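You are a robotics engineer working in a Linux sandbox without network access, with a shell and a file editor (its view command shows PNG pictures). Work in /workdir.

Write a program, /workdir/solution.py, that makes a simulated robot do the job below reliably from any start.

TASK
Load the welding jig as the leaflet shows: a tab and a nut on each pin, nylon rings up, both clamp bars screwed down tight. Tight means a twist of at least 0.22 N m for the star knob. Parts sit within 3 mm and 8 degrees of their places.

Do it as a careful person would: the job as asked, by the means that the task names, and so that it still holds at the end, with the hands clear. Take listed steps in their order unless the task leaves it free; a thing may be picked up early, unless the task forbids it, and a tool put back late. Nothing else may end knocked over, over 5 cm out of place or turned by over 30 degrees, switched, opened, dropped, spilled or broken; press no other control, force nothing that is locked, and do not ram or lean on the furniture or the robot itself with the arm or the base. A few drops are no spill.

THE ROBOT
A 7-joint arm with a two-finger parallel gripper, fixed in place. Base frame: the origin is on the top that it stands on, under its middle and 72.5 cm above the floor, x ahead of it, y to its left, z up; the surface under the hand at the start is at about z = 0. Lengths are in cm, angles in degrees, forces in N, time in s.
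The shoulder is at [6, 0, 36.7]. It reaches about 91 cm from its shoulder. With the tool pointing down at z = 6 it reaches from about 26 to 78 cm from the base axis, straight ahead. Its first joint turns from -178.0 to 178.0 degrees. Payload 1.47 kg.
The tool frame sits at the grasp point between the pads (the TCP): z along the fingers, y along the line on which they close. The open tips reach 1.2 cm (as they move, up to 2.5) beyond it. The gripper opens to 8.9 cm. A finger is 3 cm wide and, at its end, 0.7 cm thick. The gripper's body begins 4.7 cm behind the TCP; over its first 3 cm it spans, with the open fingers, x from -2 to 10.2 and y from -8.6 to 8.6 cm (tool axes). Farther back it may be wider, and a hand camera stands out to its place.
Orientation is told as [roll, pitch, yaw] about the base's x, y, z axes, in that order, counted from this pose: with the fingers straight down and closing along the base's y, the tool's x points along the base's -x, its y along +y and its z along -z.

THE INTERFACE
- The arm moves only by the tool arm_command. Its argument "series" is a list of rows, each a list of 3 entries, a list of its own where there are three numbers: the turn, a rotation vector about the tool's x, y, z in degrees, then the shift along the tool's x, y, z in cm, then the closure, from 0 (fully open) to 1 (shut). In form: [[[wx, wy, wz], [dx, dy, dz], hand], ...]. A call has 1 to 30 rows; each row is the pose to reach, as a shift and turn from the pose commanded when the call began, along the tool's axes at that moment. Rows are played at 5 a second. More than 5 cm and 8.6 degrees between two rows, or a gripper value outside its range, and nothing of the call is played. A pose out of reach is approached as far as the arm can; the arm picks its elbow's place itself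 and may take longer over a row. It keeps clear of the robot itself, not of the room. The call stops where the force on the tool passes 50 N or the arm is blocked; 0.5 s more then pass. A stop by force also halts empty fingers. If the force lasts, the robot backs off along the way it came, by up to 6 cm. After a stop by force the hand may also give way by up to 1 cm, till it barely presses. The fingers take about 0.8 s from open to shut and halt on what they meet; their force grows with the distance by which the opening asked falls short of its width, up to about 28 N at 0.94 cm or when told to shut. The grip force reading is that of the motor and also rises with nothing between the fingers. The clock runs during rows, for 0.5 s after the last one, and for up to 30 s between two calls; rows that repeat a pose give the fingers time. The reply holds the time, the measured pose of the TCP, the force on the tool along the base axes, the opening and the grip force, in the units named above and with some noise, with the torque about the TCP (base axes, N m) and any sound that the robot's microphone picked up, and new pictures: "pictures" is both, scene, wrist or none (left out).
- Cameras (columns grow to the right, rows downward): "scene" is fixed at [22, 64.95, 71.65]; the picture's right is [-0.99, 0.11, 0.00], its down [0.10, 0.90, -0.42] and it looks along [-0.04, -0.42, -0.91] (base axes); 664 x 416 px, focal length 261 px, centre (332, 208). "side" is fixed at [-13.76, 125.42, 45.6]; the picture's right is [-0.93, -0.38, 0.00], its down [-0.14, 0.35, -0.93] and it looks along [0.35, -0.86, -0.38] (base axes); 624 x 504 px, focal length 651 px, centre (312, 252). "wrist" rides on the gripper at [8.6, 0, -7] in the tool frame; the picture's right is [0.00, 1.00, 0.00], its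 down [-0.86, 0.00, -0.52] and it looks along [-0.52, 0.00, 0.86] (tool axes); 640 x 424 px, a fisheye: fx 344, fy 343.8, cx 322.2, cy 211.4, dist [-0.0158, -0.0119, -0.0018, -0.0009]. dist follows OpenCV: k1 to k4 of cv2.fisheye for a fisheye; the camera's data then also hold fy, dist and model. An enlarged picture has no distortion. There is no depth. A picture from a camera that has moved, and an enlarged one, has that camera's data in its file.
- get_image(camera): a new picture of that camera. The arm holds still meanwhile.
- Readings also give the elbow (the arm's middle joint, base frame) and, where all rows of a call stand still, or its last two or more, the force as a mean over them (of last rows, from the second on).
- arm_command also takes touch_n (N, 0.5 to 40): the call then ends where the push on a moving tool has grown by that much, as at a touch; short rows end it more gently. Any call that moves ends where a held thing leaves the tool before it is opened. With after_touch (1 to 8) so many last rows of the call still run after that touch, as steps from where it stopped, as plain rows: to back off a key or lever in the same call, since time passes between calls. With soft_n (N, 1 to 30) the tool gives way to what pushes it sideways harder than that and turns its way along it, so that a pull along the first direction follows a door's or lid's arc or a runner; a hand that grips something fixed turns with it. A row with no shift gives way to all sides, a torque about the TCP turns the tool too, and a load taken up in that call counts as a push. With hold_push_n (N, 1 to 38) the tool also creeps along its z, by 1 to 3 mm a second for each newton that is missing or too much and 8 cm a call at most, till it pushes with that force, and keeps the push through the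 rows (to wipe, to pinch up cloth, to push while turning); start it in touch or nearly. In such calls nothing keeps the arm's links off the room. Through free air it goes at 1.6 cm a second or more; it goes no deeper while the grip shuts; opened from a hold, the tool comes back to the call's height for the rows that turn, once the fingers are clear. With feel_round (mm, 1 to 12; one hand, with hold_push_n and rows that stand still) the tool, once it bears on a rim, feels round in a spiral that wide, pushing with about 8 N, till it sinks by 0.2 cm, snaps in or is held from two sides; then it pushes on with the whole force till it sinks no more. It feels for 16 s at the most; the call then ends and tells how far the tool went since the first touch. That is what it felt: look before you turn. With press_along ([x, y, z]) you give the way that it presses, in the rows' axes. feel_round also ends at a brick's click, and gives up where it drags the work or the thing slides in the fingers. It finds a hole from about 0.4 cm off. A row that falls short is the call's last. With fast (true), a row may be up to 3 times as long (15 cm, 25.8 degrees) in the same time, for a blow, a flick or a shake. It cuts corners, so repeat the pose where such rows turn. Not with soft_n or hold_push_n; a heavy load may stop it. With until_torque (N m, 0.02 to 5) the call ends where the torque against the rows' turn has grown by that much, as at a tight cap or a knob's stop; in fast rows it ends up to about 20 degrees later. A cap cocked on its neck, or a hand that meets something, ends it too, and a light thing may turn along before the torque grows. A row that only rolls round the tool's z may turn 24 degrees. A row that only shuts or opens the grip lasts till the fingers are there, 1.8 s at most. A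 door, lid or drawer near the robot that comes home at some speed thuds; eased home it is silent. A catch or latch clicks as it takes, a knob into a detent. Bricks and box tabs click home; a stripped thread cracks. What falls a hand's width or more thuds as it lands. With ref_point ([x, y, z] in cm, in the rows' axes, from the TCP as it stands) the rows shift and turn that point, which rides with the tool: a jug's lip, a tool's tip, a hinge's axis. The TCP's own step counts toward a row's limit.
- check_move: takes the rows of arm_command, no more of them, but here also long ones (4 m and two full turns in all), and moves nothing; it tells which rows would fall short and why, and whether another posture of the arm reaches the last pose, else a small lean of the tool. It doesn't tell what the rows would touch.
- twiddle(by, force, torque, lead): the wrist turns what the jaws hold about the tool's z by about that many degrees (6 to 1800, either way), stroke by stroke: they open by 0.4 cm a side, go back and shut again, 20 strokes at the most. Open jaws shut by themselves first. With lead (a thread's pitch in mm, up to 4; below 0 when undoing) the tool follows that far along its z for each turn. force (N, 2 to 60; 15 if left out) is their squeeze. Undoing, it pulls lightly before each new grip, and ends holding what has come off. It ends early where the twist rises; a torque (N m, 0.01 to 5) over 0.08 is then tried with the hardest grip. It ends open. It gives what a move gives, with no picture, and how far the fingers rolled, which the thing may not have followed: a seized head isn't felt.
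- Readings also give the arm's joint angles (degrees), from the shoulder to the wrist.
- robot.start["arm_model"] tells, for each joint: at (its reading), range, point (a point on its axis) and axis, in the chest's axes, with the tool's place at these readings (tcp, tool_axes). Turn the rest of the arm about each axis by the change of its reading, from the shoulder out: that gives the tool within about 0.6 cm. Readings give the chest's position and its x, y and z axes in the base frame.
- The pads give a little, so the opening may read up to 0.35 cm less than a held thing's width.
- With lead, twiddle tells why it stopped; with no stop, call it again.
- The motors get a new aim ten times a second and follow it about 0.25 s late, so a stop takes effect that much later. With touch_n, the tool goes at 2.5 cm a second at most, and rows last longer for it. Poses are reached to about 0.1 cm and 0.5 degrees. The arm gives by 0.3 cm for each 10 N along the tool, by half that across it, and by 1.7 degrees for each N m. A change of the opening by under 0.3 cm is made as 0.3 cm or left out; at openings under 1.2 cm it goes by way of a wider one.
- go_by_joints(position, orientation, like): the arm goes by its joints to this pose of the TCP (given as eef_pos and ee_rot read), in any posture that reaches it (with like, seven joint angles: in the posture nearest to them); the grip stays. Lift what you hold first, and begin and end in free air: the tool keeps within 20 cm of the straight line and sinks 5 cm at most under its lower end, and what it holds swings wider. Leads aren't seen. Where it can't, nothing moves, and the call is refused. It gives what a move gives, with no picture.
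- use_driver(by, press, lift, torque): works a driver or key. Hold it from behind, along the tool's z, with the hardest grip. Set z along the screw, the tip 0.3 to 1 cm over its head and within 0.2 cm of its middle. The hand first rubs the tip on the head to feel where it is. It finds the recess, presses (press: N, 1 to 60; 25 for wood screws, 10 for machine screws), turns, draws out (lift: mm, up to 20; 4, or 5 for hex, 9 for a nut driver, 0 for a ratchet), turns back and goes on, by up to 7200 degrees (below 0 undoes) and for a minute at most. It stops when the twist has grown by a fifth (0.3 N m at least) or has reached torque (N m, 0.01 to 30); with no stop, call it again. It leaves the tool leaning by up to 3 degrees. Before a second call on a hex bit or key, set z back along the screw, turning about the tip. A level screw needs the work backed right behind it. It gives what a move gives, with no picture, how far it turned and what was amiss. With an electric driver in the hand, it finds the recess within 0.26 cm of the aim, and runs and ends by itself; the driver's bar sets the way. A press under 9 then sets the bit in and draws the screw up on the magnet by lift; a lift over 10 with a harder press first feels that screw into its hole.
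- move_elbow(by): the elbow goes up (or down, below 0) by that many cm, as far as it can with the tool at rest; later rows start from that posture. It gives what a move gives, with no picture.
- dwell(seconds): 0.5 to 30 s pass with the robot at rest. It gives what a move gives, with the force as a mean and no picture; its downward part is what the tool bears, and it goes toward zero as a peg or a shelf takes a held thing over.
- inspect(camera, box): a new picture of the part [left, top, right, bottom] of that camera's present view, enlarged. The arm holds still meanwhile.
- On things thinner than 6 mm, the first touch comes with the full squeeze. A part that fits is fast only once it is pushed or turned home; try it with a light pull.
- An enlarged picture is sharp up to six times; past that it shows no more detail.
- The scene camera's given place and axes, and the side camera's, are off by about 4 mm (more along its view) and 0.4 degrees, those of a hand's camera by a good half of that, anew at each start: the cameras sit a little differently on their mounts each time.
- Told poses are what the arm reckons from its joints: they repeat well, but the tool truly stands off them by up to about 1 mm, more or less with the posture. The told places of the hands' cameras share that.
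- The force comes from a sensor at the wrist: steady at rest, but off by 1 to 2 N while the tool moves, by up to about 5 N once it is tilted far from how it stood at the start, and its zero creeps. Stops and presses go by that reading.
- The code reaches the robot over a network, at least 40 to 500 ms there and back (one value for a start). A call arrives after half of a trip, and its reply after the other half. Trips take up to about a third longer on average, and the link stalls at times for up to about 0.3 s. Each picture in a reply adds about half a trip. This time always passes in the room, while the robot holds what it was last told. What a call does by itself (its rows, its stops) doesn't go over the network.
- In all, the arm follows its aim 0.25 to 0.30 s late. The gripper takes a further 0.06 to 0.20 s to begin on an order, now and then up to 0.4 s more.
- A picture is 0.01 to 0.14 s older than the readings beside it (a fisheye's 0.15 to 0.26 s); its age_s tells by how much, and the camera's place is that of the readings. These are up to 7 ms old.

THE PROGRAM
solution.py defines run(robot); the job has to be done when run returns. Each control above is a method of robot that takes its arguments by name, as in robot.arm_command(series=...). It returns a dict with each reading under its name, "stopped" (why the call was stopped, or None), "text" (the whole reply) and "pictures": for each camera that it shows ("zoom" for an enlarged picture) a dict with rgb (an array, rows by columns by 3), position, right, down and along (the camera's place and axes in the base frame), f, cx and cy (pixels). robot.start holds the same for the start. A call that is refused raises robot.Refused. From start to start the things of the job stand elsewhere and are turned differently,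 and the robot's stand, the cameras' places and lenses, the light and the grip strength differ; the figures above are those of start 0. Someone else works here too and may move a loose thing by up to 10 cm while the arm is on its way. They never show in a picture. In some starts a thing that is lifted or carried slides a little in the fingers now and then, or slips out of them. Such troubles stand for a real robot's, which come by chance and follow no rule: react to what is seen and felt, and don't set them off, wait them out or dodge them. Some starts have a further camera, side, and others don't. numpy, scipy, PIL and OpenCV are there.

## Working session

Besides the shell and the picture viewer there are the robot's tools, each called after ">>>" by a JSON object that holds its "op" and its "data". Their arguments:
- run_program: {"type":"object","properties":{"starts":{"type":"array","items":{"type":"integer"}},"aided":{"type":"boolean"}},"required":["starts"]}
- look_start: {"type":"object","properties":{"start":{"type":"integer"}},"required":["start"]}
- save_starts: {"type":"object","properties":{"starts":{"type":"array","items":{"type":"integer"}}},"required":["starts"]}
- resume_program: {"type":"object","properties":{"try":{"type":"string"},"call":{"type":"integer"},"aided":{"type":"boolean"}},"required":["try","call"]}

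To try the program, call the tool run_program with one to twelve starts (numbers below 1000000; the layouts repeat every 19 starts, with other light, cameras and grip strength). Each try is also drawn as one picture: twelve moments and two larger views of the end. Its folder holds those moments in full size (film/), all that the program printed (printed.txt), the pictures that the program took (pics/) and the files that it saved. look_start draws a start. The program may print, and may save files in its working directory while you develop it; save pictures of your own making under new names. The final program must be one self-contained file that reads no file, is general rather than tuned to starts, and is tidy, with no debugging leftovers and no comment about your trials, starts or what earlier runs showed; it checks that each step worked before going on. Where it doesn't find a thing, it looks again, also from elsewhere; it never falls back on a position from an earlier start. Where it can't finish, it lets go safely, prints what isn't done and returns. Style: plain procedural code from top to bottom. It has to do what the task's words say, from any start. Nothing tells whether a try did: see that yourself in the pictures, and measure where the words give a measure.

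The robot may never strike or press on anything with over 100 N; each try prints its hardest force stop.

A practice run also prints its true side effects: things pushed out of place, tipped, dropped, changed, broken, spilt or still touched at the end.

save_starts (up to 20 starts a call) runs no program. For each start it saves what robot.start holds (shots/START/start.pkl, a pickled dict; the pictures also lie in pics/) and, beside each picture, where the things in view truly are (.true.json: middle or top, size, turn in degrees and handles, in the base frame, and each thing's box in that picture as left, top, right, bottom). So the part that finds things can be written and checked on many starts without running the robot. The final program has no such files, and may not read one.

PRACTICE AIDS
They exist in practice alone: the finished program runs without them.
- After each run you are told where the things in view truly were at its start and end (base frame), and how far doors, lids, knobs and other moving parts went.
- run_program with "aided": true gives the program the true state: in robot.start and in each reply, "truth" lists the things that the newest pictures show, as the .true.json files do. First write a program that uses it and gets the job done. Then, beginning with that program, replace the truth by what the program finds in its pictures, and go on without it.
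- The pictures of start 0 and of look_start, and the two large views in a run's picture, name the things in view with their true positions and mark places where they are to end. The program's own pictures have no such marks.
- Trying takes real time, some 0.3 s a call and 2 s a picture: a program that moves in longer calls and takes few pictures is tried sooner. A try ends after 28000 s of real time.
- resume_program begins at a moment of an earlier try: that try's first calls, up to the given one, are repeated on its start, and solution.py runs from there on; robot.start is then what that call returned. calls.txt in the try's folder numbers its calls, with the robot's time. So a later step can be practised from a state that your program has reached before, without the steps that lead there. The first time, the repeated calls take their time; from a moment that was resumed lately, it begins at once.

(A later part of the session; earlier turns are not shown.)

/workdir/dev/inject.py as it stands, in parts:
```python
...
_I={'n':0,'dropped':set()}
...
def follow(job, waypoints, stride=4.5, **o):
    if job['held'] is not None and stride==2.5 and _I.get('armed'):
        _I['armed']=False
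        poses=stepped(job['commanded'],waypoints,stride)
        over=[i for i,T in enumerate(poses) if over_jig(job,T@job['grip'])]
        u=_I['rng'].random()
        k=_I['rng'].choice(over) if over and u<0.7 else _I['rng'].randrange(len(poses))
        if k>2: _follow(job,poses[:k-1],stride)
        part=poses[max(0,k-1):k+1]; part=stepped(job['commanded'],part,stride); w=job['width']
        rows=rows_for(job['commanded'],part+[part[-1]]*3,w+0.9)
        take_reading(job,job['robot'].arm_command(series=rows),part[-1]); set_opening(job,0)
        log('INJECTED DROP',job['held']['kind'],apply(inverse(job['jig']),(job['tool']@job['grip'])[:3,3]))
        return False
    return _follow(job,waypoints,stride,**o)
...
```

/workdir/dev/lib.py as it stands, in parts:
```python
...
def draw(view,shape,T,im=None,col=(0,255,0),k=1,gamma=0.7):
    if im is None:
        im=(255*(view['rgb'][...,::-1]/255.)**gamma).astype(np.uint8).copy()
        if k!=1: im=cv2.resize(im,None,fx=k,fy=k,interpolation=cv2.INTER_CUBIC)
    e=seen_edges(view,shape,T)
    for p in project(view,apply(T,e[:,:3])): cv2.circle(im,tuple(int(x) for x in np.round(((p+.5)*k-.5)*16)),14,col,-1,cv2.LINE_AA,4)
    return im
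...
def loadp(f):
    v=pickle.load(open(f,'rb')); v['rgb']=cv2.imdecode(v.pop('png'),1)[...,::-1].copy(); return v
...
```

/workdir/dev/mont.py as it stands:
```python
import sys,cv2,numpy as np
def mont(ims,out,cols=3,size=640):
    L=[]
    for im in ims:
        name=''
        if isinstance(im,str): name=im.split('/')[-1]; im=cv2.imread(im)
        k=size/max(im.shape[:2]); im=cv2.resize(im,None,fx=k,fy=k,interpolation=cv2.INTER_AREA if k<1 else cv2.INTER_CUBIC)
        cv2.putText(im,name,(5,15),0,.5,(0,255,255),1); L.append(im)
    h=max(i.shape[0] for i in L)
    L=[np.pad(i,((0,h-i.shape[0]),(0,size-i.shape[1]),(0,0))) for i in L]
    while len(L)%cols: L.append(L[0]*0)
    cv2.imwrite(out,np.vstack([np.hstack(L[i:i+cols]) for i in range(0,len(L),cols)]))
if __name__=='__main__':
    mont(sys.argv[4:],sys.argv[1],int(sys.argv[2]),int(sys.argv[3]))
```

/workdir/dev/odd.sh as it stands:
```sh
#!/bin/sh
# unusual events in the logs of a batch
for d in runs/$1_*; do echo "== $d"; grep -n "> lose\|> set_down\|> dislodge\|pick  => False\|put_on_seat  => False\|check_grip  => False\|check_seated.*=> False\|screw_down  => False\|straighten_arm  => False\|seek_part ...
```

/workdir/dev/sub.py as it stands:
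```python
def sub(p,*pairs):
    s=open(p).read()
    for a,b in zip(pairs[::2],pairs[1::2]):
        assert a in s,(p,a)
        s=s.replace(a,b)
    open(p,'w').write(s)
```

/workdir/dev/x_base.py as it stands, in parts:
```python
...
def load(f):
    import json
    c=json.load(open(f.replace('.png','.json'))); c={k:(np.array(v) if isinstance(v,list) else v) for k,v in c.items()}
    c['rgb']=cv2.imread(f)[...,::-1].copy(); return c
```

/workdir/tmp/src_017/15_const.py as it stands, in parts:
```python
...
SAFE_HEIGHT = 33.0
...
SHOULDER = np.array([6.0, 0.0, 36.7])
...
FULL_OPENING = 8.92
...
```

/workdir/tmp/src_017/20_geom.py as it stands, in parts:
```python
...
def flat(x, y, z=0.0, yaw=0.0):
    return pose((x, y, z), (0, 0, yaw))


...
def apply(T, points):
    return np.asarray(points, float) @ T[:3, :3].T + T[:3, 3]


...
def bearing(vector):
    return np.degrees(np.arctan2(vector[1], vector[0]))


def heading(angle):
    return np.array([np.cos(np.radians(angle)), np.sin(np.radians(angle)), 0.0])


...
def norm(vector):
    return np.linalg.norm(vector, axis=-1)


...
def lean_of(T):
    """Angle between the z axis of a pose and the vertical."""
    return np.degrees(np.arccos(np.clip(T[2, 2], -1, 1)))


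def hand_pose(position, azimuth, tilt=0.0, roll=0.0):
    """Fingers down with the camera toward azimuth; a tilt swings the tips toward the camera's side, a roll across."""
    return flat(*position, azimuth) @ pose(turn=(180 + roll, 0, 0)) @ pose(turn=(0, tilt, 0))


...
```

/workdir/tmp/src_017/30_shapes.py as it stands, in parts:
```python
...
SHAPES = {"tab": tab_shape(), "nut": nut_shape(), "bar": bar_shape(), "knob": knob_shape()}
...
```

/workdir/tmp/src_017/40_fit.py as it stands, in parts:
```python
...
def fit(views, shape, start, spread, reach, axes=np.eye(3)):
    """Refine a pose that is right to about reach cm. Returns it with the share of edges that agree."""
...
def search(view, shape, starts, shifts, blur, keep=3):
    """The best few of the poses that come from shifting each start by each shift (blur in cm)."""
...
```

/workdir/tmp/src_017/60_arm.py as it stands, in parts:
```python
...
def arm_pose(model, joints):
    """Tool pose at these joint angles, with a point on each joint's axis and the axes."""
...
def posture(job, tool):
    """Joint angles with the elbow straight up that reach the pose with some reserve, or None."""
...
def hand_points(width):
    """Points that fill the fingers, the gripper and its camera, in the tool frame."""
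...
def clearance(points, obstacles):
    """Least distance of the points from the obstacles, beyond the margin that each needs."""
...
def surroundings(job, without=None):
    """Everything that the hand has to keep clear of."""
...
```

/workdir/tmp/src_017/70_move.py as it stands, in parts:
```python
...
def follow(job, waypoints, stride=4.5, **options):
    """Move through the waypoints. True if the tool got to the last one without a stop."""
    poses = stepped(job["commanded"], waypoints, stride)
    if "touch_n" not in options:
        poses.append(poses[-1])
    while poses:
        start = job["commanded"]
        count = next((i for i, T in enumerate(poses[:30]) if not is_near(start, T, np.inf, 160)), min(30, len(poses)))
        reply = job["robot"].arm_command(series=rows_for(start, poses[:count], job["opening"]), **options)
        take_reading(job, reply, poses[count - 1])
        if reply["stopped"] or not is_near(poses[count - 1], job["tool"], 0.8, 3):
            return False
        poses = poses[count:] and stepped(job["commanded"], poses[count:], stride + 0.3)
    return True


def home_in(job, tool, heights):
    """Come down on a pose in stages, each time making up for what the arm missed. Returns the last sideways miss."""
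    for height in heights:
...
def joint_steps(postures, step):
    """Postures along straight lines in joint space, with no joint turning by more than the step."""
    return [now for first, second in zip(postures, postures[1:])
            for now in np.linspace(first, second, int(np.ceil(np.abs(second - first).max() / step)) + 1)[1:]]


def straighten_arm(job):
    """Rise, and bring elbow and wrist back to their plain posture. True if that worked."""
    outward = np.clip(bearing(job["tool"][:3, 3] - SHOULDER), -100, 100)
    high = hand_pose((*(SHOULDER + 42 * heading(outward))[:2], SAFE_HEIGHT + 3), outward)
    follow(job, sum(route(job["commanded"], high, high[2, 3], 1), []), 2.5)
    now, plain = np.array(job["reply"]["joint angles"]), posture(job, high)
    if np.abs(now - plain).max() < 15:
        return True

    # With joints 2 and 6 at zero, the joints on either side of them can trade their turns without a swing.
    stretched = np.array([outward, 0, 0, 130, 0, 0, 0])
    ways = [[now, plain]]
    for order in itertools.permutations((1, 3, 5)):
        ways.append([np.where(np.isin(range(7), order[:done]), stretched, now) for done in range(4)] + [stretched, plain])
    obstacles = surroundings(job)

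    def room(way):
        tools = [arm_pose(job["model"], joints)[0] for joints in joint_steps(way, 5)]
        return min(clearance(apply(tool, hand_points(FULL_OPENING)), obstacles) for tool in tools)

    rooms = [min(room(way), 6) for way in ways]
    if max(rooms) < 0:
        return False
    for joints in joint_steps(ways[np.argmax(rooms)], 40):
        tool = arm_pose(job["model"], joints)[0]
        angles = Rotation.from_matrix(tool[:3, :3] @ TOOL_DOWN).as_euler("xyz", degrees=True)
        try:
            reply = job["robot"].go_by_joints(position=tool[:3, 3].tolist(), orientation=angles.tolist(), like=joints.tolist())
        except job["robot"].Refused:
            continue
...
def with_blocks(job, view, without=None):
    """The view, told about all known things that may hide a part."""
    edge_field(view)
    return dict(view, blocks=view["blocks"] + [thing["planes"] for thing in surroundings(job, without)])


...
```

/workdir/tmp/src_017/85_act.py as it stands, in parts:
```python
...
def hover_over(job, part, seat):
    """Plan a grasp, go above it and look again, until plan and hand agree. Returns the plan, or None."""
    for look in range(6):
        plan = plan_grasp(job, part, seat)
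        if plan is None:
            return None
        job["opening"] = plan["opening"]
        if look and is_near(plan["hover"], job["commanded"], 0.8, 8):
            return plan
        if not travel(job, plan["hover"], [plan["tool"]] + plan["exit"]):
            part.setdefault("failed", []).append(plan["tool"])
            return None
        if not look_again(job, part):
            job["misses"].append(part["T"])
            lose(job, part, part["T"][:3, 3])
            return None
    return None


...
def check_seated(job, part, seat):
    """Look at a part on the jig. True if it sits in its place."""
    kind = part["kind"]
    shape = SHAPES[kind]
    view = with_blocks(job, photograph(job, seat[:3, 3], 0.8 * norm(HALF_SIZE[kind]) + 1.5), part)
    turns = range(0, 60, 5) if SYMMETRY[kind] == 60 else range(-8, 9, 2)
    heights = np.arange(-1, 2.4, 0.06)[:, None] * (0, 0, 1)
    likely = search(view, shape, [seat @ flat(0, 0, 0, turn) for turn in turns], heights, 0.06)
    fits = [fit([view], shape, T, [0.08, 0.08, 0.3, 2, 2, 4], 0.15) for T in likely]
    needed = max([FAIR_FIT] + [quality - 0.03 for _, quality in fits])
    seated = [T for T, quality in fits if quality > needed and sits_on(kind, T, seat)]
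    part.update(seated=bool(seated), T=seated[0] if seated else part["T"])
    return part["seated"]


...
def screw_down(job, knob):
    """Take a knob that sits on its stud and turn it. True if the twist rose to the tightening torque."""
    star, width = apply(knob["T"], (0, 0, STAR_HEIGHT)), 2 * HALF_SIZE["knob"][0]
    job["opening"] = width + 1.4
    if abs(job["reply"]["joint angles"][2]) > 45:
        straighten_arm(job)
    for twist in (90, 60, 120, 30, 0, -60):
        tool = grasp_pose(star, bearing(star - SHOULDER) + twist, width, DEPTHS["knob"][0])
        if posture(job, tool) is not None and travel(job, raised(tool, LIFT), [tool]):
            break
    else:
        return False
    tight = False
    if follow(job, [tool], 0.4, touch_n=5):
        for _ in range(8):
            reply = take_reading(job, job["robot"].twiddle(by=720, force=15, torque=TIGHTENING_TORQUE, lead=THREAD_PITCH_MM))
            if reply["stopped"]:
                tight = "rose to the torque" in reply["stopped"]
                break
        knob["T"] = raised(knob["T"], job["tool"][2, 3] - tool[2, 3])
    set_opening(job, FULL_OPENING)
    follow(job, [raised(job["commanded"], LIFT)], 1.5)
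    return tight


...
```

```bash
cd /workdir && cat > tmp/t18.py <<'E'
exec(open('dev/lib.py').read())
job=pickle.load(open('runs/017_start15/job.pkl','rb')); v=loadp('runs/017_start15/v030.pkl')
seat=job['jig']@flat(-4.5,0,3.1,90)
job['parts']=[p for p in job['parts'] if p['kind']=='tab' and norm(p['T'][:2,3]-(24.5,51.5))<1]
V=with_blocks(job,v); shape=SHAPES['tab']
heights = np.arange(-1, 2.4, 0.06)[:, None] * (0, 0, 1)
likely = search(V, shape, [seat @ flat(0, 0, 0, turn) for turn in range(-8,9,2)], heights, 0.06)
F=[fit([V], shape, T, [0.08, 0.08, 0.3, 2, 2, 4], 0.15) for T in likely+[seat]]
for (T,q),L in zip(F,likely+[seat]): print(q,(L-seat)[:3,3],(T-seat)[:3,3],lean_of(T))
cv2.imwrite('tmp/a.png',draw(V,shape,F[0][0],k=1))
job=pickle.load(open('runs/017_start22/job.pkl','rb')); job['parts']=[]
now=np.array([-167, -35, 106, 89, -145, -81, 150.]); outward=-33.6
high = hand_pose((*(SHOULDER + 42 * heading(outward))[:2], SAFE_HEIGHT + 3), outward); plain=posture(job,high)
stretched = np.array([outward, 0, 0, 130, 0, 0, 0]); ways=[[now,plain]]
for order in itertools.permutations((1, 3, 5)):
    ways.append([np.where(np.isin(range(7), order[:done]), stretched, now) for done in range(4)] + [stretched, plain])
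obs=surroundings(job)
for way in ways:
    R=[(min((clearance(apply(arm_pose(job['model'],j)[0],hand_points(FULL_OPENING)),[o]),i) for i,o in enumerate(obs)),j) for j in joint_steps(way,5)]
    r,j=min(R,key=lambda x:x[0][0]); print(r,j,arm_pose(job['model'],j)[0][:3,3])
E
timeout 100 python3 tmp/t18.py; sed -n 1,76p runs/017_start22/log.txt | grep "\. t" | cut -c1-150
```

```text
0.7995481594794258 [0.   0.   0.02] [ 0.   -0.06  0.02] 0.8370937998687573
0.7993284039190599 [0.   0.   0.02] [ 0.   -0.06  0.02] 0.8403331578171327
0.824481156294706 [0.   0.   0.02] [-0.05 -0.06  0.11] 6.2778191546812705
0.799198796782267 [0. 0. 0.] [ 0.   -0.06  0.02] 0.8391389265704838
(np.float64(-1.723725402133951), 5) [-78.06 -18.75  35.33 111.67 -48.33  18.06  50.01] [ 51.16 -36.41  66.84]
(np.float64(-3.2926279761003627), 5) [-33.6   0.    0.  130.    0.    0.    0. ] [ 56.19 -33.35  39.9 ]
(np.float64(-6.964987149654647), 5) [-167.      0.    106.     93.56 -145.      0.    150.  ] [ 40.92 -54.    63.89]
(np.float64(-3.2926279761003627), 5) [-33.6   0.    0.  130.    0.    0.    0. ] [ 56.19 -33.35  39.9 ]
(np.float64(-3.2926279761003627), 5) [-33.6   0.    0.  130.    0.    0.    0. ] [ 56.19 -33.35  39.9 ]
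(np.float64(-14.423394319031729), 5) [-167.  -35.  106.   89. -145.    0.  150.] [ 54.86 -50.76  50.27]
(np.float64(-14.423394319031729), 5) [-167.  -35.  106.   89. -145.    0.  150.] [ 54.86 -50.76  50.27]
. t0 [44.43 13.02 32.83 | az 180.0 lean 0.0] w8.87 F [0.0, 0.0, 0.0] M [0.0, 0.0, 0.0] J [95, -34, -65, 127, -32, 71, -134]  g0
      . t6 [37.48 12.50 32.97 | az 21.5 lean 21.0] w8.87 F [0.2, -0.2, 0.1] M [0.03, 0.03, 0.01] J [38, -44, -16, 159, -18, 44, 13]  g0
      . t9 [40.20 10.01 32.96 | az 16.1 lean 20.9] w8.87 F [0.1, 0.0, 0.2] M [0.0, 0.03, 0.0] J [35, -40, -18, 156, -19, 42, 14]  g0
      . t16 [47.85 23.62 12.23 | az -105.0 lean 21.0] w8.87 F [-0.1, 0.1, -0.2] M [-0.03, 0.0, 0.0] J [26, 31, 9, 108, -21, 58, 154]  g0
      . t20 [32.29 11.48 12.18 | az -28.6 lean 21.0] w8.87 F [0.0, -0.2, 0.2] M [0.02, 0.02, 0.0] J [18, -6, 5, 167, -70, 16, 120]  g0
      . t25 [44.76 14.31 12.16 | az 70.0 lean 20.9] w8.87 F [-0.2, 0.0, 0.3] M [-0.01, -0.02, 0.0] J [-12, 29, 19, 119, -156, -25, 93]  g0
      . t30 [40.60 6.29 12.15 | az 146.6 lean 21.1] w8.87 F [-0.3, 0.5, 0.1] M [-0.07, -0.03, 0.02] J [4, 39, -5, 104, -161, -55, 19]  g0
      . t35 [40.13 9.91 33.01 | az 15.9 lean 21.2] w8.87 F [-0.2, 0.1, 0.1] M [-0.02, -0.02, -0.01] J [4, -11, 9, 126, -176, -43, 176]  g0
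      . t43 [23.76 -11.89 33.00 | az -33.9 lean 20.8] w8.87 F [-0.3, 0.1, 0.0] M [-0.03, -0.03, 0.0] J [-59, -42, 11, 150, -163, -52, 156]  g0
```

View /workdir/tmp/a.png

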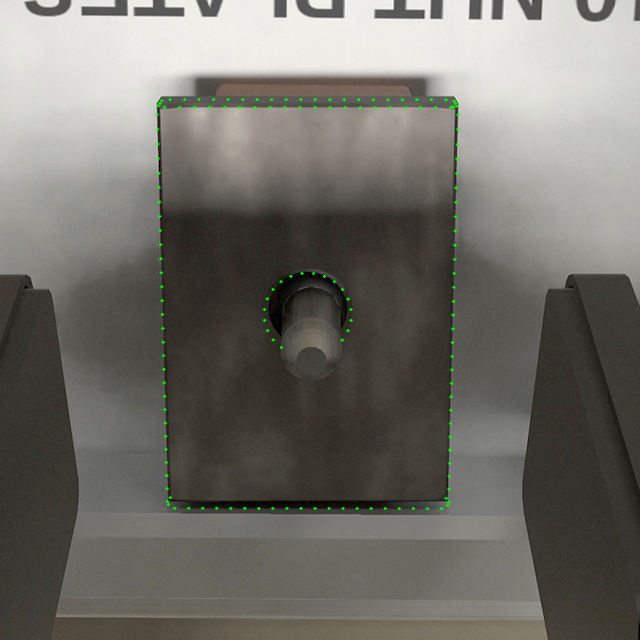

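```bash
cd /workdir && python3 - <<'E'
exec(open('dev/sub.py').read())
sub('src/85_act.py','quality - 0.03 for','quality - 0.06 for',
'''    if abs(job["reply"]["joint angles"][2]) > 45:
        straighten_arm(job)
''','''    if is_contorted(job, 45):
        straighten_arm(job)
''',
'''    for look in range(6):
        plan = plan_grasp''','''    if is_contorted(job, 105):
        straighten_arm(job)
    for look in range(6):
        plan = plan_grasp''')
sub('src/70_move.py','''def straighten_arm(job):
    """Rise, and bring elbow and wrist back to their plain posture. True if that worked."""
    outward = np.clip(bearing(job["tool"][:3, 3] - SHOULDER), -100, 100)
    high = hand_pose((*(SHOULDER + 42 * heading(outward))[:2], SAFE_HEIGHT + 3), outward)
''','''def is_contorted(job, limit):
    """True if upper arm or forearm is rolled by more than the limit from the plain posture."""
    return np.abs(job["reply"]["joint angles"][2:5:2]).max() > limit


def straighten_arm(job):
    """Rise, and bring elbow and wrist back to their plain posture. True if that worked."""
    obstacles = surroundings(job)

    def room(postures):
        return min([6] + [clearance(apply(arm_pose(job["model"], joints)[0], hand_points(FULL_OPENING)), obstacles) for joints in postures])

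    # With joints 2 and 6 at zero, the joints on either side of them can trade their turns without a swing.
    stretched = max((np.array([angle, 0, 0, 130, 0, 0, 0]) for angle in range(-100, 101, 10)),
                    key=lambda joints: 20 * room([joints]) - abs(joints[0] - bearing(job["tool"][:3, 3] - SHOULDER)))
    high = hand_pose((*(SHOULDER + 42 * heading(stretched[0]))[:2], SAFE_HEIGHT + 3), stretched[0])
''','''        return True

    # With joints 2 and 6 at zero, the joints on either side of them can trade their turns without a swing.
    stretched = np.array([outward, 0, 0, 130, 0, 0, 0])
    ways''','''        return True
    ways''','''    obstacles = surroundings(job)

    def room(way):
        tools = [arm_pose(job["model"], joints)[0] for joints in joint_steps(way, 5)]
        return min(clearance(apply(tool, hand_points(FULL_OPENING)), obstacles) for tool in tools)

    rooms = [min(room(way), 6) for way in ways]
''','''    rooms = [room(joint_steps(way, 5)) for way in ways]
''')
sub('dev/inject.py','''    if job['held'] is not None and stride==2.5 and _I.get('armed'):''','''    if job['held'] is not None and stride==2.5 and _I.get('armed') and job['commanded'][2,3]<20 and waypoints[-1][2,3]<20:''')
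E
(echo "SEED=2; RATE={'tab':0.25,'nut':0.5,'bar':0.5,'knob':1}"; cat dev/inject.py) > tmp/x.py; dev/build.sh tmp/x.py
```

```text
1806 solution.py
```

>>> {"op": "run_program", "data": {"starts": [24,25,26,27,28,29,30,31], "aided": true}}

```text
start 24: the program ran to its end; ended at 1560 s after 722 calls; force stops 0; side effects: none; picture: runs/018_start24/film.png
truly, at the start (base frame, cm): strap tab middle [20.5, -4.8, 2.3], turned 24.0 degrees; nylon insert nut middle [13.0, -25.8, 0.6], turned -93.0 degrees; strap tab middle [29.0, -1.3, 2.3], turned 19.0 degrees; nylon insert nut middle [14.0, -68.0, 0.6], turned 144.0 degrees; strap tab middle [23.5, -12.2, 2.3], turned 21.0 degrees; nylon insert nut middle [36.0, -40.1, 0.6], turned 0.0 degrees; strap tab middle [32.0, -8.8, 2.3], turned 25.0 degrees; nylon insert nut middle [32.6, -59.1, 0.6], turned 48.0 degrees; clamp bar middle [9.8, -40.5, 0.7], turned 14.0 degrees; clamp bar middle [35.5, -74.2, 0.7], turned 0.0 degrees; star knob middle [33.1, -52.8, 1.4], turned 18.0 degrees; star knob middle [27.1, -63.6, 1.4], turned -15.0 degrees; leaflet middle [53.2, -33.4, 13.3], turned -77.0 degrees; parts board middle [26.3, -6.8, 1.0], turned -68.0 degrees; carton of flap discs middle [58.5, 6.0, 6.0], turned -87.0 degrees
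truly, at the end (base frame, cm): strap tab middle [24.4, -40.5, 3.1], turned 0.0 degrees; nylon insert nut middle [24.5, -23.5, 4.0], turned -90.0 degrees; strap tab middle [24.4, -48.5, 3.1], turned 3.0 degrees; nylon insert nut middle [24.4, -48.5, 4.0], turned 150.0 degrees; strap tab middle [24.4, -23.5, 3.1], turned 0.0 degrees; nylon insert nut middle [24.5, -31.5, 4.0], turned -27.0 degrees; strap tab middle [24.5, -31.5, 3.1], turned 2.0 degrees; nylon insert nut middle [24.4, -40.5, 4.0], turned 30.0 degrees; clamp bar middle [26.5, -27.6, 4.1], turned 90.0 degrees; clamp bar middle [26.5, -44.6, 4.1], turned 90.0 degrees; star knob middle [26.5, -27.5, 6.9], turned 173.0 degrees; star knob middle [26.6, -44.5, 6.9], turned -28.0 degrees; leaflet middle [53.3, -33.4, 13.3], turned -77.0 degrees; parts board middle [26.3, -6.8, 1.0], turned -68.0 degrees
The jig is loaded and both knobs are tight.
clock 1559.6 views 158

start 25: the program ran to its end; ended at 2855 s after 1153 calls; force stops 0; side effects: none; picture: runs/018_start25/film.png
truly, at the start (base frame, cm): strap tab middle [68.9, 30.2, 2.3], turned -31.0 degrees; nylon insert nut middle [47.9, 1.2, 0.6], turned -23.0 degrees; strap tab middle [76.6, 25.2, 2.3], turned -36.0 degrees; nylon insert nut middle [35.4, 15.0, 0.6], turned -170.0 degrees; strap tab middle [64.5, 23.6, 2.3], turned -34.0 degrees; nylon insert nut middle [51.5, -2.7, 0.6], turned 66.0 degrees; strap tab middle [72.2, 18.5, 2.3], turned -30.0 degrees; nylon insert nut middle [23.8, -10.0, 0.6], turned 115.0 degrees; clamp bar middle [18.6, -21.4, 0.7], turned 43.0 degrees; clamp bar middle [33.8, -18.6, 0.7], turned -152.0 degrees; star knob middle [27.0, -28.1, 1.4], turned -43.0 degrees; star knob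 middle [39.0, -7.1, 1.4], turned 37.0 degrees; leaflet middle [61.2, -14.0, 13.3], turned -141.0 degrees
truly, at the end (base frame, cm): strap tab middle [38.1, 3.6, 3.1], turned -45.0 degrees; nylon insert nut middle [50.2, 15.6, 4.0], turned -15.0 degrees; strap tab middle [32.5, -2.0, 3.1], turned -45.0 degrees; nylon insert nut middle [44.5, 9.9, 4.0], turned 165.0 degrees; strap tab middle [50.3, 15.6, 3.1], turned 135.0 degrees; nylon insert nut middle [38.2, 3.6, 4.0], turned 46.0 degrees; strap tab middle [44.5, 10.0, 3.1], turned -45.0 degrees; nylon insert nut middle [32.5, -2.1, 4.0], turned 105.0 degrees; clamp bar middle [36.8, -0.7, 4.1], turned 45.0 degrees; clamp bar middle [48.8, 11.2, 4.1], turned -135.0 degrees; star knob middle [15.9, 19.2, 1.4], turned -67.0 degrees; star knob middle [48.8, 11.3, 6.9], turned -95.0 degrees; parts board middle [70.5, 24.4, 1.0], turned -123.0 degrees; carton of flap discs middle [95.1, 12.4, 6.0], turned -132.0 degrees
Not done: the knob at 8.5 cm along the jig isn't in place.
clock 2855.3 views 279

start 26: the program ran to its end; ended at 7595 s after 2632 calls; force stops 0; side effects: none; picture: runs/018_start26/film.png
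truly, at the start (base frame, cm): strap tab middle [54.8, 24.0, 2.3], turned -47.0 degrees; nylon insert nut middle [21.0, -26.5, 0.6], turned -84.0 degrees; strap tab middle [60.8, 17.1, 2.3], turned -52.0 degrees; nylon insert nut middle [30.9, -33.1, 0.6], turned 178.0 degrees; strap tab middle [48.7, 18.8, 2.3], turned -50.0 degrees; nylon insert nut middle [27.7, 5.4, 0.6], turned 121.0 degrees; strap tab middle [54.7, 11.9, 2.3], turned -46.0 degrees; nylon insert nut middle [20.0, -16.2, 0.6], turned 34.0 degrees; clamp bar middle [45.0, -11.0, 0.7], turned -126.0 degrees; clamp bar middle [13.4, -26.7, 0.7], turned 141.0 degrees; star knob middle [8.3, -39.0, 1.4], turned -115.0 degrees; star knob middle [31.2, -18.7, 1.4], turned 157.0 degrees; leaflet middle [57.9, -18.8, 13.3], turned -140.0 degrees; parts board middle [54.7, 17.9, 1.0], turned -139.0 degrees
truly, at the end (base frame, cm): strap tab middle [25.4, -9.2, 3.1], turned -45.0 degrees; nylon insert nut middle [37.5, 2.8, 4.0], turned -13.0 degrees; strap tab middle [31.2, -3.5, 3.1], turned -45.0 degrees; nylon insert nut middle [31.1, -3.6, 4.0], turned -134.0 degrees; strap tab middle [43.1, 8.5, 3.1], turned -45.0 degrees; nylon insert nut middle [43.1, 8.5, 4.0], turned 105.0 degrees; strap tab middle [37.5, 2.8, 3.1], turned -45.0 degrees; nylon insert nut middle [27.2, -4.3, 2.2], turned 67.0 degrees; clamp bar middle [45.0, -11.0, 0.7], turned -126.0 degrees; clamp bar middle [13.4, -26.7, 0.7], turned 141.0 degrees; star knob middle [8.3, -39.0, 1.4], turned -115.0 degrees; star knob middle [31.2, -18.7, 1.4], turned 157.0 degrees; carton of torch cups middle [28.9, -54.4, 4.5], turned -138.0 degrees
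Not done: the nut at 12.5 cm along the jig isn't in place.
clock 7594.8 views 675

start 27: the program ran to its end; ended at 2156 s after 752 calls; force stops 0; side effects: none; picture: runs/018_start27/film.png
truly, at the start (base frame, cm): strap tab middle [18.8, 17.8, 2.3], turned 33.0 degrees; nylon insert nut middle [41.5, -21.4, 0.6], turned -166.0 degrees; strap tab middle [26.7, 22.4, 2.3], turned 28.0 degrees; nylon insert nut middle [13.9, -59.0, 0.6], turned -98.0 degrees; strap tab middle [22.9, 10.9, 2.3], turned 30.0 degrees; nylon insert nut middle [13.7, -23.7, 0.6], turned -106.0 degrees; strap tab middle [30.8, 15.5, 2.3], turned 34.0 degrees; nylon insert nut middle [16.8, -18.8, 0.6], turned 48.0 degrees; clamp bar middle [28.0, -49.6, 0.7], turned -173.0 degrees; clamp bar middle [31.3, -42.6, 0.7], turned 3.0 degrees; star knob middle [15.3, -53.7, 1.4], turned -113.0 degrees; star knob middle [10.3, -37.2, 1.4], turned -146.0 degrees; leaflet middle [55.9, -16.4, 13.3], turned -87.0 degrees; carton of torch cups middle [58.5, -58.0, 4.5], turned -94.0 degrees
truly, at the end (base frame, cm): strap tab middle [22.4, -7.4, 1.9], turned 0.0 degrees; nylon insert nut middle [41.5, -21.4, 0.6], turned -166.0 degrees; strap tab middle [24.5, -20.5, 3.1], turned 0.0 degrees; nylon insert nut middle [13.9, -59.0, 0.6], turned -98.0 degrees; strap tab middle [24.5, -3.5, 3.1], turned -1.0 degrees; nylon insert nut middle [13.7, -23.7, 0.6], turned -106.0 degrees; strap tab middle [24.5, -11.5, 3.1], turned 0.0 degrees; nylon insert nut middle [16.8, -18.8, 0.6], turned 48.0 degrees; clamp bar middle [28.0, -49.6, 0.7], turned -173.0 degrees; clamp bar middle [31.3, -42.6, 0.7], turned 3.0 degrees; star knob middle [15.3, -53.7, 1.4],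 turned -113.0 degrees; star knob middle [10.3, -37.2, 1.4], turned -146.0 degrees; leaflet middle [56.0, -16.4, 13.3], turned -87.0 degrees; parts board middle [24.8, 16.7, 1.0], turned -59.0 degrees; carton of flap discs middle [58.5, 26.0, 6.0], turned -87.0 degrees
Not done: the tab at 12.5 cm along the jig isn't in place.
clock 2155.9 views 182

start 28: the program ran to its end; ended at 4505 s after 1536 calls; force stops 0; side effects: none; picture: runs/018_start28/film.png
truly, at the start (base frame, cm): strap tab middle [25.3, 68.5, 2.3], turned 0.0 degrees; nylon insert nut middle [32.3, 14.5, 0.6], turned -2.0 degrees; strap tab middle [34.5, 68.2, 2.3], turned -5.0 degrees; nylon insert nut middle [39.5, 22.3, 0.6], turned 46.0 degrees; strap tab middle [24.9, 60.5, 2.3], turned -3.0 degrees; nylon insert nut middle [11.4, 37.4, 0.6], turned -36.0 degrees; strap tab middle [34.1, 60.2, 2.3], turned 1.0 degrees; nylon insert nut middle [34.3, 27.2, 0.6], turned -41.0 degrees; clamp bar middle [21.8, 0.1, 0.7], turned -110.0 degrees; clamp bar middle [34.1, 4.6, 0.7], turned 103.0 degrees; star knob middle [45.1, 0.3, 1.4], turned -37.0 degrees; star knob middle [39.2, 35.1, 1.4], turned 132.0 degrees; leaflet middle [55.3, 33.4, 13.3], turned -84.0 degrees; parts board middle [29.7, 64.4, 1.0], turned -92.0 degrees
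truly, at the end (base frame, cm): strap tab middle [24.5, 29.5, 3.1], turned 0.0 degrees; nylon insert nut middle [40.5, 22.6, 0.6], turned 125.0 degrees; strap tab middle [24.5, 21.5, 3.1], turned 0.0 degrees; nylon insert nut middle [24.5, 38.5, 4.0], turned 89.0 degrees; strap tab middle [24.5, 46.5, 3.1], turned 0.0 degrees; nylon insert nut middle [24.5, 46.4, 4.0], turned -89.0 degrees; strap tab middle [24.5, 38.4, 3.1], turned 0.0 degrees; nylon insert nut middle [42.1, 25.8, 0.8], turned -162.0 degrees; clamp bar middle [21.8, 0.1, 0.7], turned -110.0 degrees; clamp bar middle [34.1, 4.6, 0.7], turned 103.0 degrees; star knob middle [45.1, 0.3, 1.4], turned -37.0 degrees; star knob middle [39.2, 35.1, 1.4], turned 132.0 degrees; leaflet middle [55.3, 33.4, 13.3], turned -84.0 degrees; carton of torch cups middle [58.5, -8.0, 4.5], turned -94.0 degrees; parts board middle [29.7, 64.4, 1.0], turned -92.0 degrees
Not done: the nut at 4.5 cm along the jig isn't in place.
clock 4504.3 views 348

start 29: the program ran to its end; ended at 6362 s after 2333 calls; force stops 2, the hardest at 107 N; side effects: wj knob1 on the floor; picture: runs/018_start29/film.png
truly, at the start (base frame, cm): strap tab middle [21.9, 54.2, 2.3], turned -26.0 degrees; nylon insert nut middle [35.4, 11.0, 0.6], turned 120.0 degrees; strap tab middle [30.0, 49.8, 2.3], turned -31.0 degrees; nylon insert nut middle [15.4, -19.0, 0.6], turned 137.0 degrees; strap tab middle [18.1, 47.1, 2.3], turned -29.0 degrees; nylon insert nut middle [39.3, 10.3, 0.6], turned 178.0 degrees; strap tab middle [26.2, 42.8, 2.3], turned -25.0 degrees; nylon insert nut middle [33.8, 17.2, 0.6], turned -163.0 degrees; clamp bar middle [28.2, -32.5, 0.7], turned 82.0 degrees; clamp bar middle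 [38.5, -3.0, 0.7], turned -91.0 degrees; star knob middle [32.2, -17.2, 1.4], turned 178.0 degrees; star knob middle [40.9, -14.5, 1.4], turned -148.0 degrees; leaflet middle [55.0, 15.2, 13.3], turned -83.0 degrees
truly, at the end (base frame, cm): strap tab middle [24.5, 1.5, 3.1], turned 180.0 degrees; nylon insert nut middle [24.5, 18.4, 4.0], turned -153.0 degrees; strap tab middle [24.6, 9.5, 3.1], turned 0.0 degrees; nylon insert nut middle [24.5, 1.5, 4.0], turned -146.0 degrees; strap tab middle [24.6, 18.5, 3.1], turned 0.0 degrees; nylon insert nut middle [24.5, 9.6, 4.0], turned -90.0 degrees; strap tab middle [24.5, 26.5, 3.1], turned 0.0 degrees; nylon insert nut middle [24.5, 26.5, 4.0], turned -90.0 degrees; clamp bar middle [26.6, 5.5, 4.1], turned 90.0 degrees; clamp bar middle [26.6, 22.5, 4.1], turned -90.0 degrees; star knob middle [26.6, 22.5, 6.9], turned -22.0 degrees; star knob middle [-34.4, -4.5, -71.1], turned -36.0 degrees; parts board middle [24.0, 48.5, 1.0], turned -118.0 degrees; carton of flap discs middle [58.5, 56.0, 6.0], turned -87.0 degrees
Not done: the knob at 8.5 cm along the jig isn't in place.
clock 6362.0 views 537

start 30: the program ran to its end; ended at 1454 s after 772 calls; force stops 0; side effects: none; picture: runs/018_start30/film.png
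truly, at the start (base frame, cm): strap tab middle [74.9, -29.2, 2.3], turned -90.0 degrees; nylon insert nut middle [1.1, -26.4, 0.6], turned 94.0 degrees; strap tab middle [74.5, -38.3, 2.3], turned -95.0 degrees; nylon insert nut middle [17.2, -17.0, 0.6], turned -99.0 degrees; strap tab middle [66.9, -28.9, 2.3], turned -93.0 degrees; nylon insert nut middle [37.7, -5.0, 0.6], turned 152.0 degrees; strap tab middle [66.5, -38.1, 2.3], turned -89.0 degrees; nylon insert nut middle [4.6, -24.0, 0.6], turned 179.0 degrees; clamp bar middle [27.7, -28.2, 0.7], turned -12.0 degrees; clamp bar middle [6.4, -34.6, 0.7], turned 105.0 degrees; star knob middle [-9.1, -14.8, 1.4], turned -180.0 degrees; star knob middle [11.6, -17.4, 1.4], turned 49.0 degrees; leaflet middle [38.8, -46.4, 13.3], turned 172.0 degrees; carton of torch cups middle [-3.0, -53.5, 4.5], turned 176.0 degrees
truly, at the end (base frame, cm): strap tab middle [34.5, -19.6, 3.1], turned 90.0 degrees; nylon insert nut middle [26.5, -19.6, 4.0], turned 120.0 degrees; strap tab middle [26.5, -19.5, 3.1], turned -90.0 degrees; nylon insert nut middle [43.5, -19.5, 4.0], turned -59.0 degrees; strap tab middle [51.5, -19.5, 3.1], turned -90.0 degrees; nylon insert nut middle [51.6, -19.5, 4.0], turned 179.0 degrees; strap tab middle [43.5, -19.5, 3.1], turned -90.0 degrees; nylon insert nut middle [34.5, -19.6, 4.0], turned -120.0 degrees; clamp bar middle [30.6, -21.5, 4.1], turned 0.0 degrees; clamp bar middle [47.6, -21.6, 4.1], turned -180.0 degrees; star knob middle [30.5, -21.6, 6.9], turned 80.0 degrees; star knob middle [47.5, -21.6, 6.9], turned 18.0 degrees; leaflet middle [38.8, -46.4, 13.3], turned 172.0 degrees
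The jig is loaded and both knobs are tight.
clock 1454.4 views 147

start 31: the program ran to its end; ended at 1477 s after 741 calls; force stops 0; side effects: none; picture: runs/018_start31/film.png
truly, at the start (base frame, cm): strap tab middle [65.0, 46.2, 2.3], turned -27.0 degrees; nylon insert nut middle [35.2, 20.4, 0.6], turned -33.0 degrees; strap tab middle [73.1, 41.8, 2.3], turned -32.0 degrees; nylon insert nut middle [36.7, -15.4, 0.6], turned 14.0 degrees; strap tab middle [61.2, 39.2, 2.3], turned -30.0 degrees; nylon insert nut middle [40.6, -17.5, 0.6], turned -82.0 degrees; strap tab middle [69.2, 34.8, 2.3], turned -26.0 degrees; nylon insert nut middle [32.4, 6.8, 0.6], turned 123.0 degrees; clamp bar middle [18.8, -5.8, 0.7], turned -82.0 degrees; clamp bar middle [26.9, 1.1, 0.7], turned 136.0 degrees; star knob middle [58.8, 11.8, 1.4], turned 36.0 degrees; star knob middle [35.7, 0.0, 1.4], turned 175.0 degrees; leaflet middle [70.3, 1.7, 13.3], turned -141.0 degrees; carton of torch cups middle [42.8, -32.9, 4.5], turned -139.0 degrees
truly, at the end (base frame, cm): strap tab middle [51.6, 24.1, 3.1], turned -45.0 degrees; nylon insert nut middle [57.3, 29.7, 4.0], turned -15.0 degrees; strap tab middle [45.3, 17.8, 3.1], turned -45.0 degrees; nylon insert nut middle [45.2, 17.7, 4.0], turned 104.0 degrees; strap tab middle [57.2, 29.7, 3.1], turned -45.0 degrees; nylon insert nut middle [39.6, 12.0, 4.0], turned -15.0 degrees; strap tab middle [39.6, 12.1, 3.1], turned -45.0 degrees; nylon insert nut middle [51.6, 24.1, 4.0], turned 164.0 degrees; clamp bar middle [43.9, 13.4, 4.1], turned 45.0 degrees; clamp bar middle [56.0, 25.4, 4.1], turned -135.0 degrees; star knob middle [55.9, 25.4, 6.9], turned -156.0 degrees; star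 knob middle [43.9, 13.4, 6.9], turned -135.0 degrees; leaflet middle [70.3, 1.7, 13.3], turned -141.0 degrees; parts board middle [67.1, 40.5, 1.0], turned -119.0 degrees
The jig is loaded and both knobs are tight.
clock 1476.7 views 161
```

```bash
cd /workdir; grep -n "\. t" runs/018_start29/log.txt | grep "stopped" | grep -v "changed by as much\|sank and\|held thing left" | cut -c1-330; N=40 W=62 dev/odd.sh 018 | awk '/start29/{getline; print}'
```

```text
3174:      . t3926 [27.75 22.58 12.63 | az 39.7 lean 2.0] w1.88 F [-2.2, -2.4, 15.5] M [-0.12, 0.03, 0.02] J [1, -4, 46, 161, 2, 21, 6] stopped in row 4: the force on the tool passed its limit at 59 N (the readings are from after the stop); the commanded pose is now the measured one g27 KEY stopped in row 4: the force on the too
3183:      . t3930 [30.13 22.11 10.72 | az 38.2 lean 0.9] w1.41 F [1.1, 1.3, 0.8] M [-0.16, -0.09, -0.01] J [-2, 5, 42, 157, -14, 18, 15] stopped in row 6: the force on the tool passed its limit at 107 N (the readings are from after the stop); the commanded pose is now the measured one g28 KEY stopped in row 6: the force on the 
4893:            . t6090 [10.56 -14.16 21.26 | az 56.0 lean 20.9] w8.87 F [-1.0, 1.5, -1.3] M [-0.16, -0.19, -0.1] J [-88, -47, -1, 173, 11, 72, -150] stopped in row 7: the arm was blocked (arm near the robot's body); the commanded pose is now the measured one g0 KEY stopped in row 7: the arm was blocked (arm near the robot's bo
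4901:            . t6093 [10.53 -14.16 21.21 | az 56.0 lean 20.9] w8.87 F [-0.9, 1.6, -1.2] M [-0.2, -0.18, -0.09] J [-88, -47, -1, 173, 11, 71, -150] stopped in row 1: the arm was blocked (forearm on the robot's body); the commanded pose is now the measured one g0 KEY the forearm leant on something, up to 6 N:  KEY stopped in r
4907:            . t6096 [10.53 -14.16 21.21 | az 56.0 lean 20.9] w8.87 F [-0.9, 1.6, -1.1] M [-0.19, -0.19, -0.09] J [-88, -47, -1, 173, 11, 71, -150] stopped in row 1: the arm was blocked (forearm on the robot's body); the commanded pose is now the measured one g0 KEY the forearm leant on something, up to 6 N:  KEY stopped in 
4913:            . t6098 [10.49 -14.14 21.16 | az 56.0 lean 20.9] w8.87 F [-1.0, 1.4, -1.2] M [-0.16, -0.19, -0.09] J [-88, -47, -1, 173, 11, 71, -150] stopped in row 1: the arm was blocked (forearm on the robot's body); the commanded pose is now the measured one g0 KEY the forearm leant on something, up to 11 N:  KEY stopped in
4923:          . t6108 [10.48 -14.13 21.11 | az 56.0 lean 20.9] w8.87 F [-1.0, 1.4, -1.1] M [-0.16, -0.19, -0.09] J [-88, -47, -1, 173, 11, 71, -150] stopped in row 3: the arm was blocked (forearm on the robot's body); the commanded pose is now the measured one g0 KEY the forearm leant on something, up to 8 N:  KEY stopped in ro
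166 > lose <tab [18.08 47.07 2.30 lean 0.0]> [18.07 47.09  5.3;213 < seek_part  => True (23.6s);216 < pick  => False (24.1s);362 INJECTED DROP nut [-6.7   5.7   8.86];365 > lose <nut [33.75 17.11 0.60 lean 0.0]> [30.17 20.66  8.8;411 < seek_part  => True (15.3s);414 < put_on_seat  => False (15.5s);536 INJECTED DROP nut [4.41 1.51 6.72];539 > lose <nut [39.32 10.28 0.60 lean 0.0]> [26.01  9.54  6.7;630 < seek_part  => True (35.9s);633 < put_on_seat  => False (35.9s);650 > set_down [24.49 9.44 4.00 lean 0.0];677 > lose <nut [37.00 31.44 0.60 lean 0.0]> [37.   31.44  0.6;725 < seek_part  => True (17.9s);744 > set_down [24.49 9.44 4.00 lean 0.0];756 > lose <nut [36.99 31.47 0.60 lean 0.0]> [36.99 31.47  0.6;804 < seek_part  => True (21.2s);823 > set_down [24.49 9.44 4.00 lean 0.0];835 > lose <nut [36.94 31.51 0.60 lean 0.0]> [36.94 31.51  0.6;908 < seek_part  => True (23.6s);927 > set_down [24.49 9.44 4.00 lean 0.0];939 > lose <nut [36.98 31.46 0.60 lean 0.0]> [36.98 31.46  0.6;986 < seek_part  => True (22.3s);1005 > set_down [24.49 9.44 4.00 lean 0.0];1017 > lose <nut [36.95 31.50 0.60 lean 0.0]> [36.95 31.5   0.;1064 < seek_part  => True (21.7s);1088 > set_down [24.49 9.44 4.00 lean 0.0];1100 > lose <nut [36.97 31.49 0.60 lean 0.0]> [36.97 31.49  0.;1148 < seek_part  => True (22.3s);1167 > set_down [24.49 9.44 4.00 lean 0.0];1179 > lose <nut [36.99 31.50 0.60 lean 0.0]> [36.99 31.5   0.;1226 < seek_part  => True (22.4s);1245 > set_down [24.49 9.44 4.00 lean 0.0];1256 > lose <nut [36.98 31.54 0.60 lean 0.0]> [36.98 31.54  0.;1304 < seek_part  => True (22.2s);1323 > set_down [24.49 9.44 4.00 lean 0.0];1335 > lose <nut [36.94 31.45 0.60 lean 0.0]> [36.94 31.45  0.;1408 < seek_part  => True (21.1s);1427 > set_down [24.49 9.44 4.00 lean 0.0];1439 > lose <nut [36.94 31.44 0.60 lean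 0.0]> [36.94 31.44  0.;
```

```bash
cd /workdir && sed -n 3150,3186p runs/018_start29/log.txt | grep -v "fit_part\|still_held" | cut -c1-250; echo ...; sed -n 725,758p runs/018_start29/log.txt | grep -v "fit_part\|still_held\|travel" | cut -c1-290
```

```text
      . t3904 [32.23 -17.37 7.51 | az -32.4 lean 0.1] w5.21 F [-0.4, 0.7, -0.5] M [-0.14, -0.08, 0.0] J [-42, 10, 6, 159, -7, 9, 4]  g0
    < travel  => True 
    * view316 f1088
    - look_again <knob [32.23 -17.26 1.35 | az -2.2 lean 0.0]> => True 
    - plan_grasp <knob [32.17 -17.24 1.35 | az -2.3 lean 0.0]> [26.52 22.45 6.85 | az -89.9 lean 0.0] => {tool: [32.17 -17.24 3.58 | az -32.3 lean 0.0], cost: 0.07, width: 3.60, grip: [0.00 -0.00 2.23 | az -30.0 lean 0.0], square: True, spread: 3.60,
    . t3907 [32.16 -17.32 7.52 | az -32.4 lean 0.2] w5.21 F [-0.4, 0.6, -0.4] M [-0.12, -0.08, 0.01] J [-42, 10, 6, 160, -7, 9, 4]  g0
    . t3909 [32.29 -17.28 5.49 | az -32.4 lean 0.2] w5.21 F [-0.4, 0.7, -0.3] M [-0.13, -0.09, 0.0] J [-39, 15, 3, 159, -10, 5, 6]  g0
    . t3911 [32.09 -17.24 3.61 | az -32.4 lean 0.4] w5.21 F [-0.3, 0.6, 0.0] M [-0.14, -0.09, 0.0] J [-37, 20, 1, 157, -11, 2, 7]  g0
    . t3913 [32.09 -17.25 3.62 | az -32.4 lean 0.4] w3.55 F [-0.5, 0.7, -0.1] M [-0.14, -0.12, 0.0] J [-37, 20, 1, 157, -11, 2, 7]  g28
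    . t3915 [32.10 -17.30 7.66 | az -32.4 lean 0.1] w3.55 F [-0.4, 0.6, -0.6] M [-0.12, -0.09, 0.0] J [-42, 9, 6, 160, -7, 10, 4]  g28
  < pick  => True 
  > put_on_seat [26.52 22.45 6.85 | az -89.9 lean 0.0]
    > travel [26.50 22.37 10.82 | az 40.0 lean 0.4] ([26.50 22.37 9.12 | az 40.0 lean 0.4])
      . t3922 [27.66 22.34 12.08 | az 39.5 lean 2.1] w2.64 F [15.9, -16.4, 29.7] M [-0.83, -0.72, 0.08] J [1, -2, 46, 161, 0, 19, 7]  g27
    < travel  => False 
    . t3924 [27.63 22.35 12.11 | az 39.5 lean 2.1] w2.60 F [14.9, -16.3, 31.1] M [-0.85, -0.7, 0.09] J [1, -3, 46, 161, 0, 19, 7]  g28
  < put_on_seat  => False 
  > set_down [26.52 22.45 6.85 | az -89.9 lean 0.0]
    - plan_grasp <knob [36.97 21.47 1.35 | az 64.8 lean 0.0]> [26.52 22.45 6.85 | az -89.9 lean 0.0] 50 => {tool: [36.97 21.47 3.58 | az 34.8 lean 0.0], cost: 0.49, width: 3.60, grip: [0.00 -0.00 2.23 | az -30.0 lean 0.0], square: True, spread: 3.60,
    - plan_set_down [26.52 22.45 6.85 | az -89.9 lean 0.0] => [36.94 21.38 3.61 | az 34.7 lean 0.0] 
    > travel [36.94 21.38 7.61 | az 34.7 lean 0.0] ([36.94 21.38 3.61 | az 34.7 lean 0.0])
      . t3926 [27.75 22.58 12.63 | az 39.7 lean 2.0] w1.88 F [-2.2, -2.4, 15.5] M [-0.12, 0.03, 0.02] J [1, -4, 46, 161, 2, 21, 6] stopped in row 4: the force on the tool passed its limit at 59 N (the readings are from after the stop); the commanded 
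    < travel  => False 
    . t3927 [27.77 22.60 12.62 | az 39.6 lean 1.7] w1.88 F [-1.9, -2.5, 15.6] M [-0.14, -0.01, 0.01] J [1, -3, 46, 161, 3, 21, 5]  g28
  < set_down  => False 
  > set_down [26.52 22.45 6.85 | az -89.9 lean 0.0]
    - plan_grasp <knob [36.97 21.47 1.35 | az 64.8 lean 0.0]> [26.52 22.45 6.85 | az -89.9 lean 0.0] 50 => {tool: [36.97 21.47 3.58 | az 34.8 lean 0.0], cost: 0.48, width: 3.60, grip: [0.00 -0.00 2.23 | az -30.0 lean 0.0], square: True, spread: 3.60,
    - plan_set_down [26.52 22.45 6.85 | az -89.9 lean 0.0] => [36.94 21.38 3.61 | az 34.7 lean 0.0] 
    > travel [36.94 21.38 7.61 | az 34.7 lean 0.0] ([36.94 21.38 3.61 | az 34.7 lean 0.0])
      . t3930 [30.13 22.11 10.72 | az 38.2 lean 0.9] w1.41 F [1.1, 1.3, 0.8] M [-0.16, -0.09, -0.01] J [-2, 5, 42, 157, -14, 18, 15] stopped in row 6: the force on the tool passed its limit at 107 N (the readings are from after the stop); the command
    < travel  => False 
    . t3931 [30.08 22.06 10.73 | az 38.1 lean 0.9] w1.41 F [0.7, 1.6, 1.2] M [-0.14, -0.08, -0.02] J [-2, 5, 42, 158, -14, 18, 15]  g28
...
      < seek_part  => True (17.9s)
    < lose  => None (17.9s)
  < set_down  => True (19.5s)
  > pick <nut [38.43 30.17 0.60 | az 18.9 lean 0.0]> [24.49 9.44 4.00 | az -89.9 lean 0.0]
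    - plan_grasp <nut [38.43 30.17 0.60 | az 18.9 lean 0.0]> [24.49 9.44 4.00 | az -89.9 lean 0.0] => {tool: [38.33 29.64 3.03 | az -101.1 lean 40.0], cost: 405.40, width: 1.64, grip: [1.15 0.00 2.21 | az -113.9 lean 40.0], square: True, spread: 1.64, opening: 3.24, hover: [37.68 26.35 7.0
      . t755 [37.64 26.29 7.06 | az -101.0 lean 40.0] w3.25 F [-1.1, 1.1, 0.3] M [-0.16, -0.16, -0.11] J [-5, 28, 35, 141, 118, 18, 8]  g0
    * view81 f1775
    - look_again <nut [38.43 30.17 0.60 | az 18.9 lean 0.0]> => True 
    - plan_grasp <nut [38.41 30.12 0.60 | az 19.9 lean 0.0]> [24.49 9.44 4.00 | az -89.9 lean 0.0] => {tool: [38.31 29.59 3.03 | az -100.1 lean 40.0], cost: 404.86, width: 1.64, grip: [1.15 0.00 2.21 | az -113.9 lean 40.0], square: True, spread: 1.64, opening: 3.24, hover: [37.72 26.29 7.0
    . t759 [37.76 26.24 7.06 | az -100.1 lean 40.0] w3.25 F [-1.0, 1.0, 0.3] M [-0.16, -0.14, -0.09] J [-6, 28, 36, 141, 116, 18, 9]  g0
    . t761 [37.99 27.93 5.00 | az -100.0 lean 40.0] w3.25 F [-0.9, 0.9, 0.4] M [-0.15, -0.14, -0.08] J [-1, 33, 32, 136, 122, 17, 3]  g0
    . t764 [38.26 29.61 3.02 | az -100.0 lean 40.0] w3.25 F [-0.8, 0.7, 0.4] M [-0.13, -0.12, -0.07] J [3, 38, 29, 132, 126, 17, 0]  g0
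    . t765 [38.33 29.66 3.04 | az -100.0 lean 40.0] w1.63 F [-0.9, 1.1, 0.8] M [-0.15, -0.15, -0.09] J [3, 38, 29, 132, 126, 17, 0]  g28
    . t769 [37.72 26.29 7.07 | az -100.0 lean 40.0] w1.63 F [-0.9, 1.0, 0.0] M [-0.15, -0.14, -0.1] J [-6, 28, 36, 141, 116, 17, 8]  g28
  < pick  => True (4.1s)
  > set_down [24.49 9.44 4.00 | az -89.9 lean 0.0]
    - plan_set_down [24.49 9.44 4.00 | az -89.9 lean 0.0] => [35.18 33.21 2.55 | az -44.5 lean 60.0] (1.0s)
      . t777 [35.31 33.26 6.54 | az -44.5 lean 59.8] w1.63 F [-1.0, -0.9, -0.7] M [0.03, -0.07, 0.13] J [102, 53, -32, 111, -29, 57, 142]  g28
      . t778 [35.21 33.22 6.59 | az -44.4 lean 59.7] w1.63 F [-1.0, -0.8, -0.5] M [0.04, -0.06, 0.11] J [102, 52, -32, 112, -29, 57, 142]  g28
    . t780 [35.21 33.21 4.01 | az -44.4 lean 59.7] w1.63 F [-1.0, -0.7, -0.8] M [0.0, -0.08, 0.1] J [101, 56, -31, 109, -28, 55, 143]  g28
    . t784 [35.23 33.22 2.57 | az -44.5 lean 60.2] w1.63 F [-1.1, -0.9, 0.2] M [0.04, -0.07, 0.13] J [100, 59, -30, 108, -28, 55, 144] stopped in row 13: the force on the tool changed by as much as was asked; the commanded pose now lies on the row's line, as far along as the tool got g28 K
    . t786 [35.23 33.22 2.56 | az -44.5 lean 60.2] w3.15 F [-1.1, -0.8, -0.2] M [0.05, -0.05, 0.12] J [100, 59, -30, 108, -28, 55, 144]  g0
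    . t787 [35.20 33.18 6.55 | az -44.5 lean 60.2] w3.15 F [-1.0, -0.9, -0.7] M [0.01, -0.09, 0.13] J [102, 53, -32, 111, -29, 57, 142]  g0
    > lose <nut [36.99 31.47 0.60 | az 39.4 lean 0.0]> [36.99 31.47  0.6 ]
      . t790 [35.24 33.18 9.56 | az -44.5 lean 60.2] w3.95 F [-1.0, -0.7, -0.6] M [0.01, -0.07, 0.1] J [103, 48, -34, 113, -30, 59, 141]  g0
      > seek_part nut [36.99 31.47  0.  ]
```

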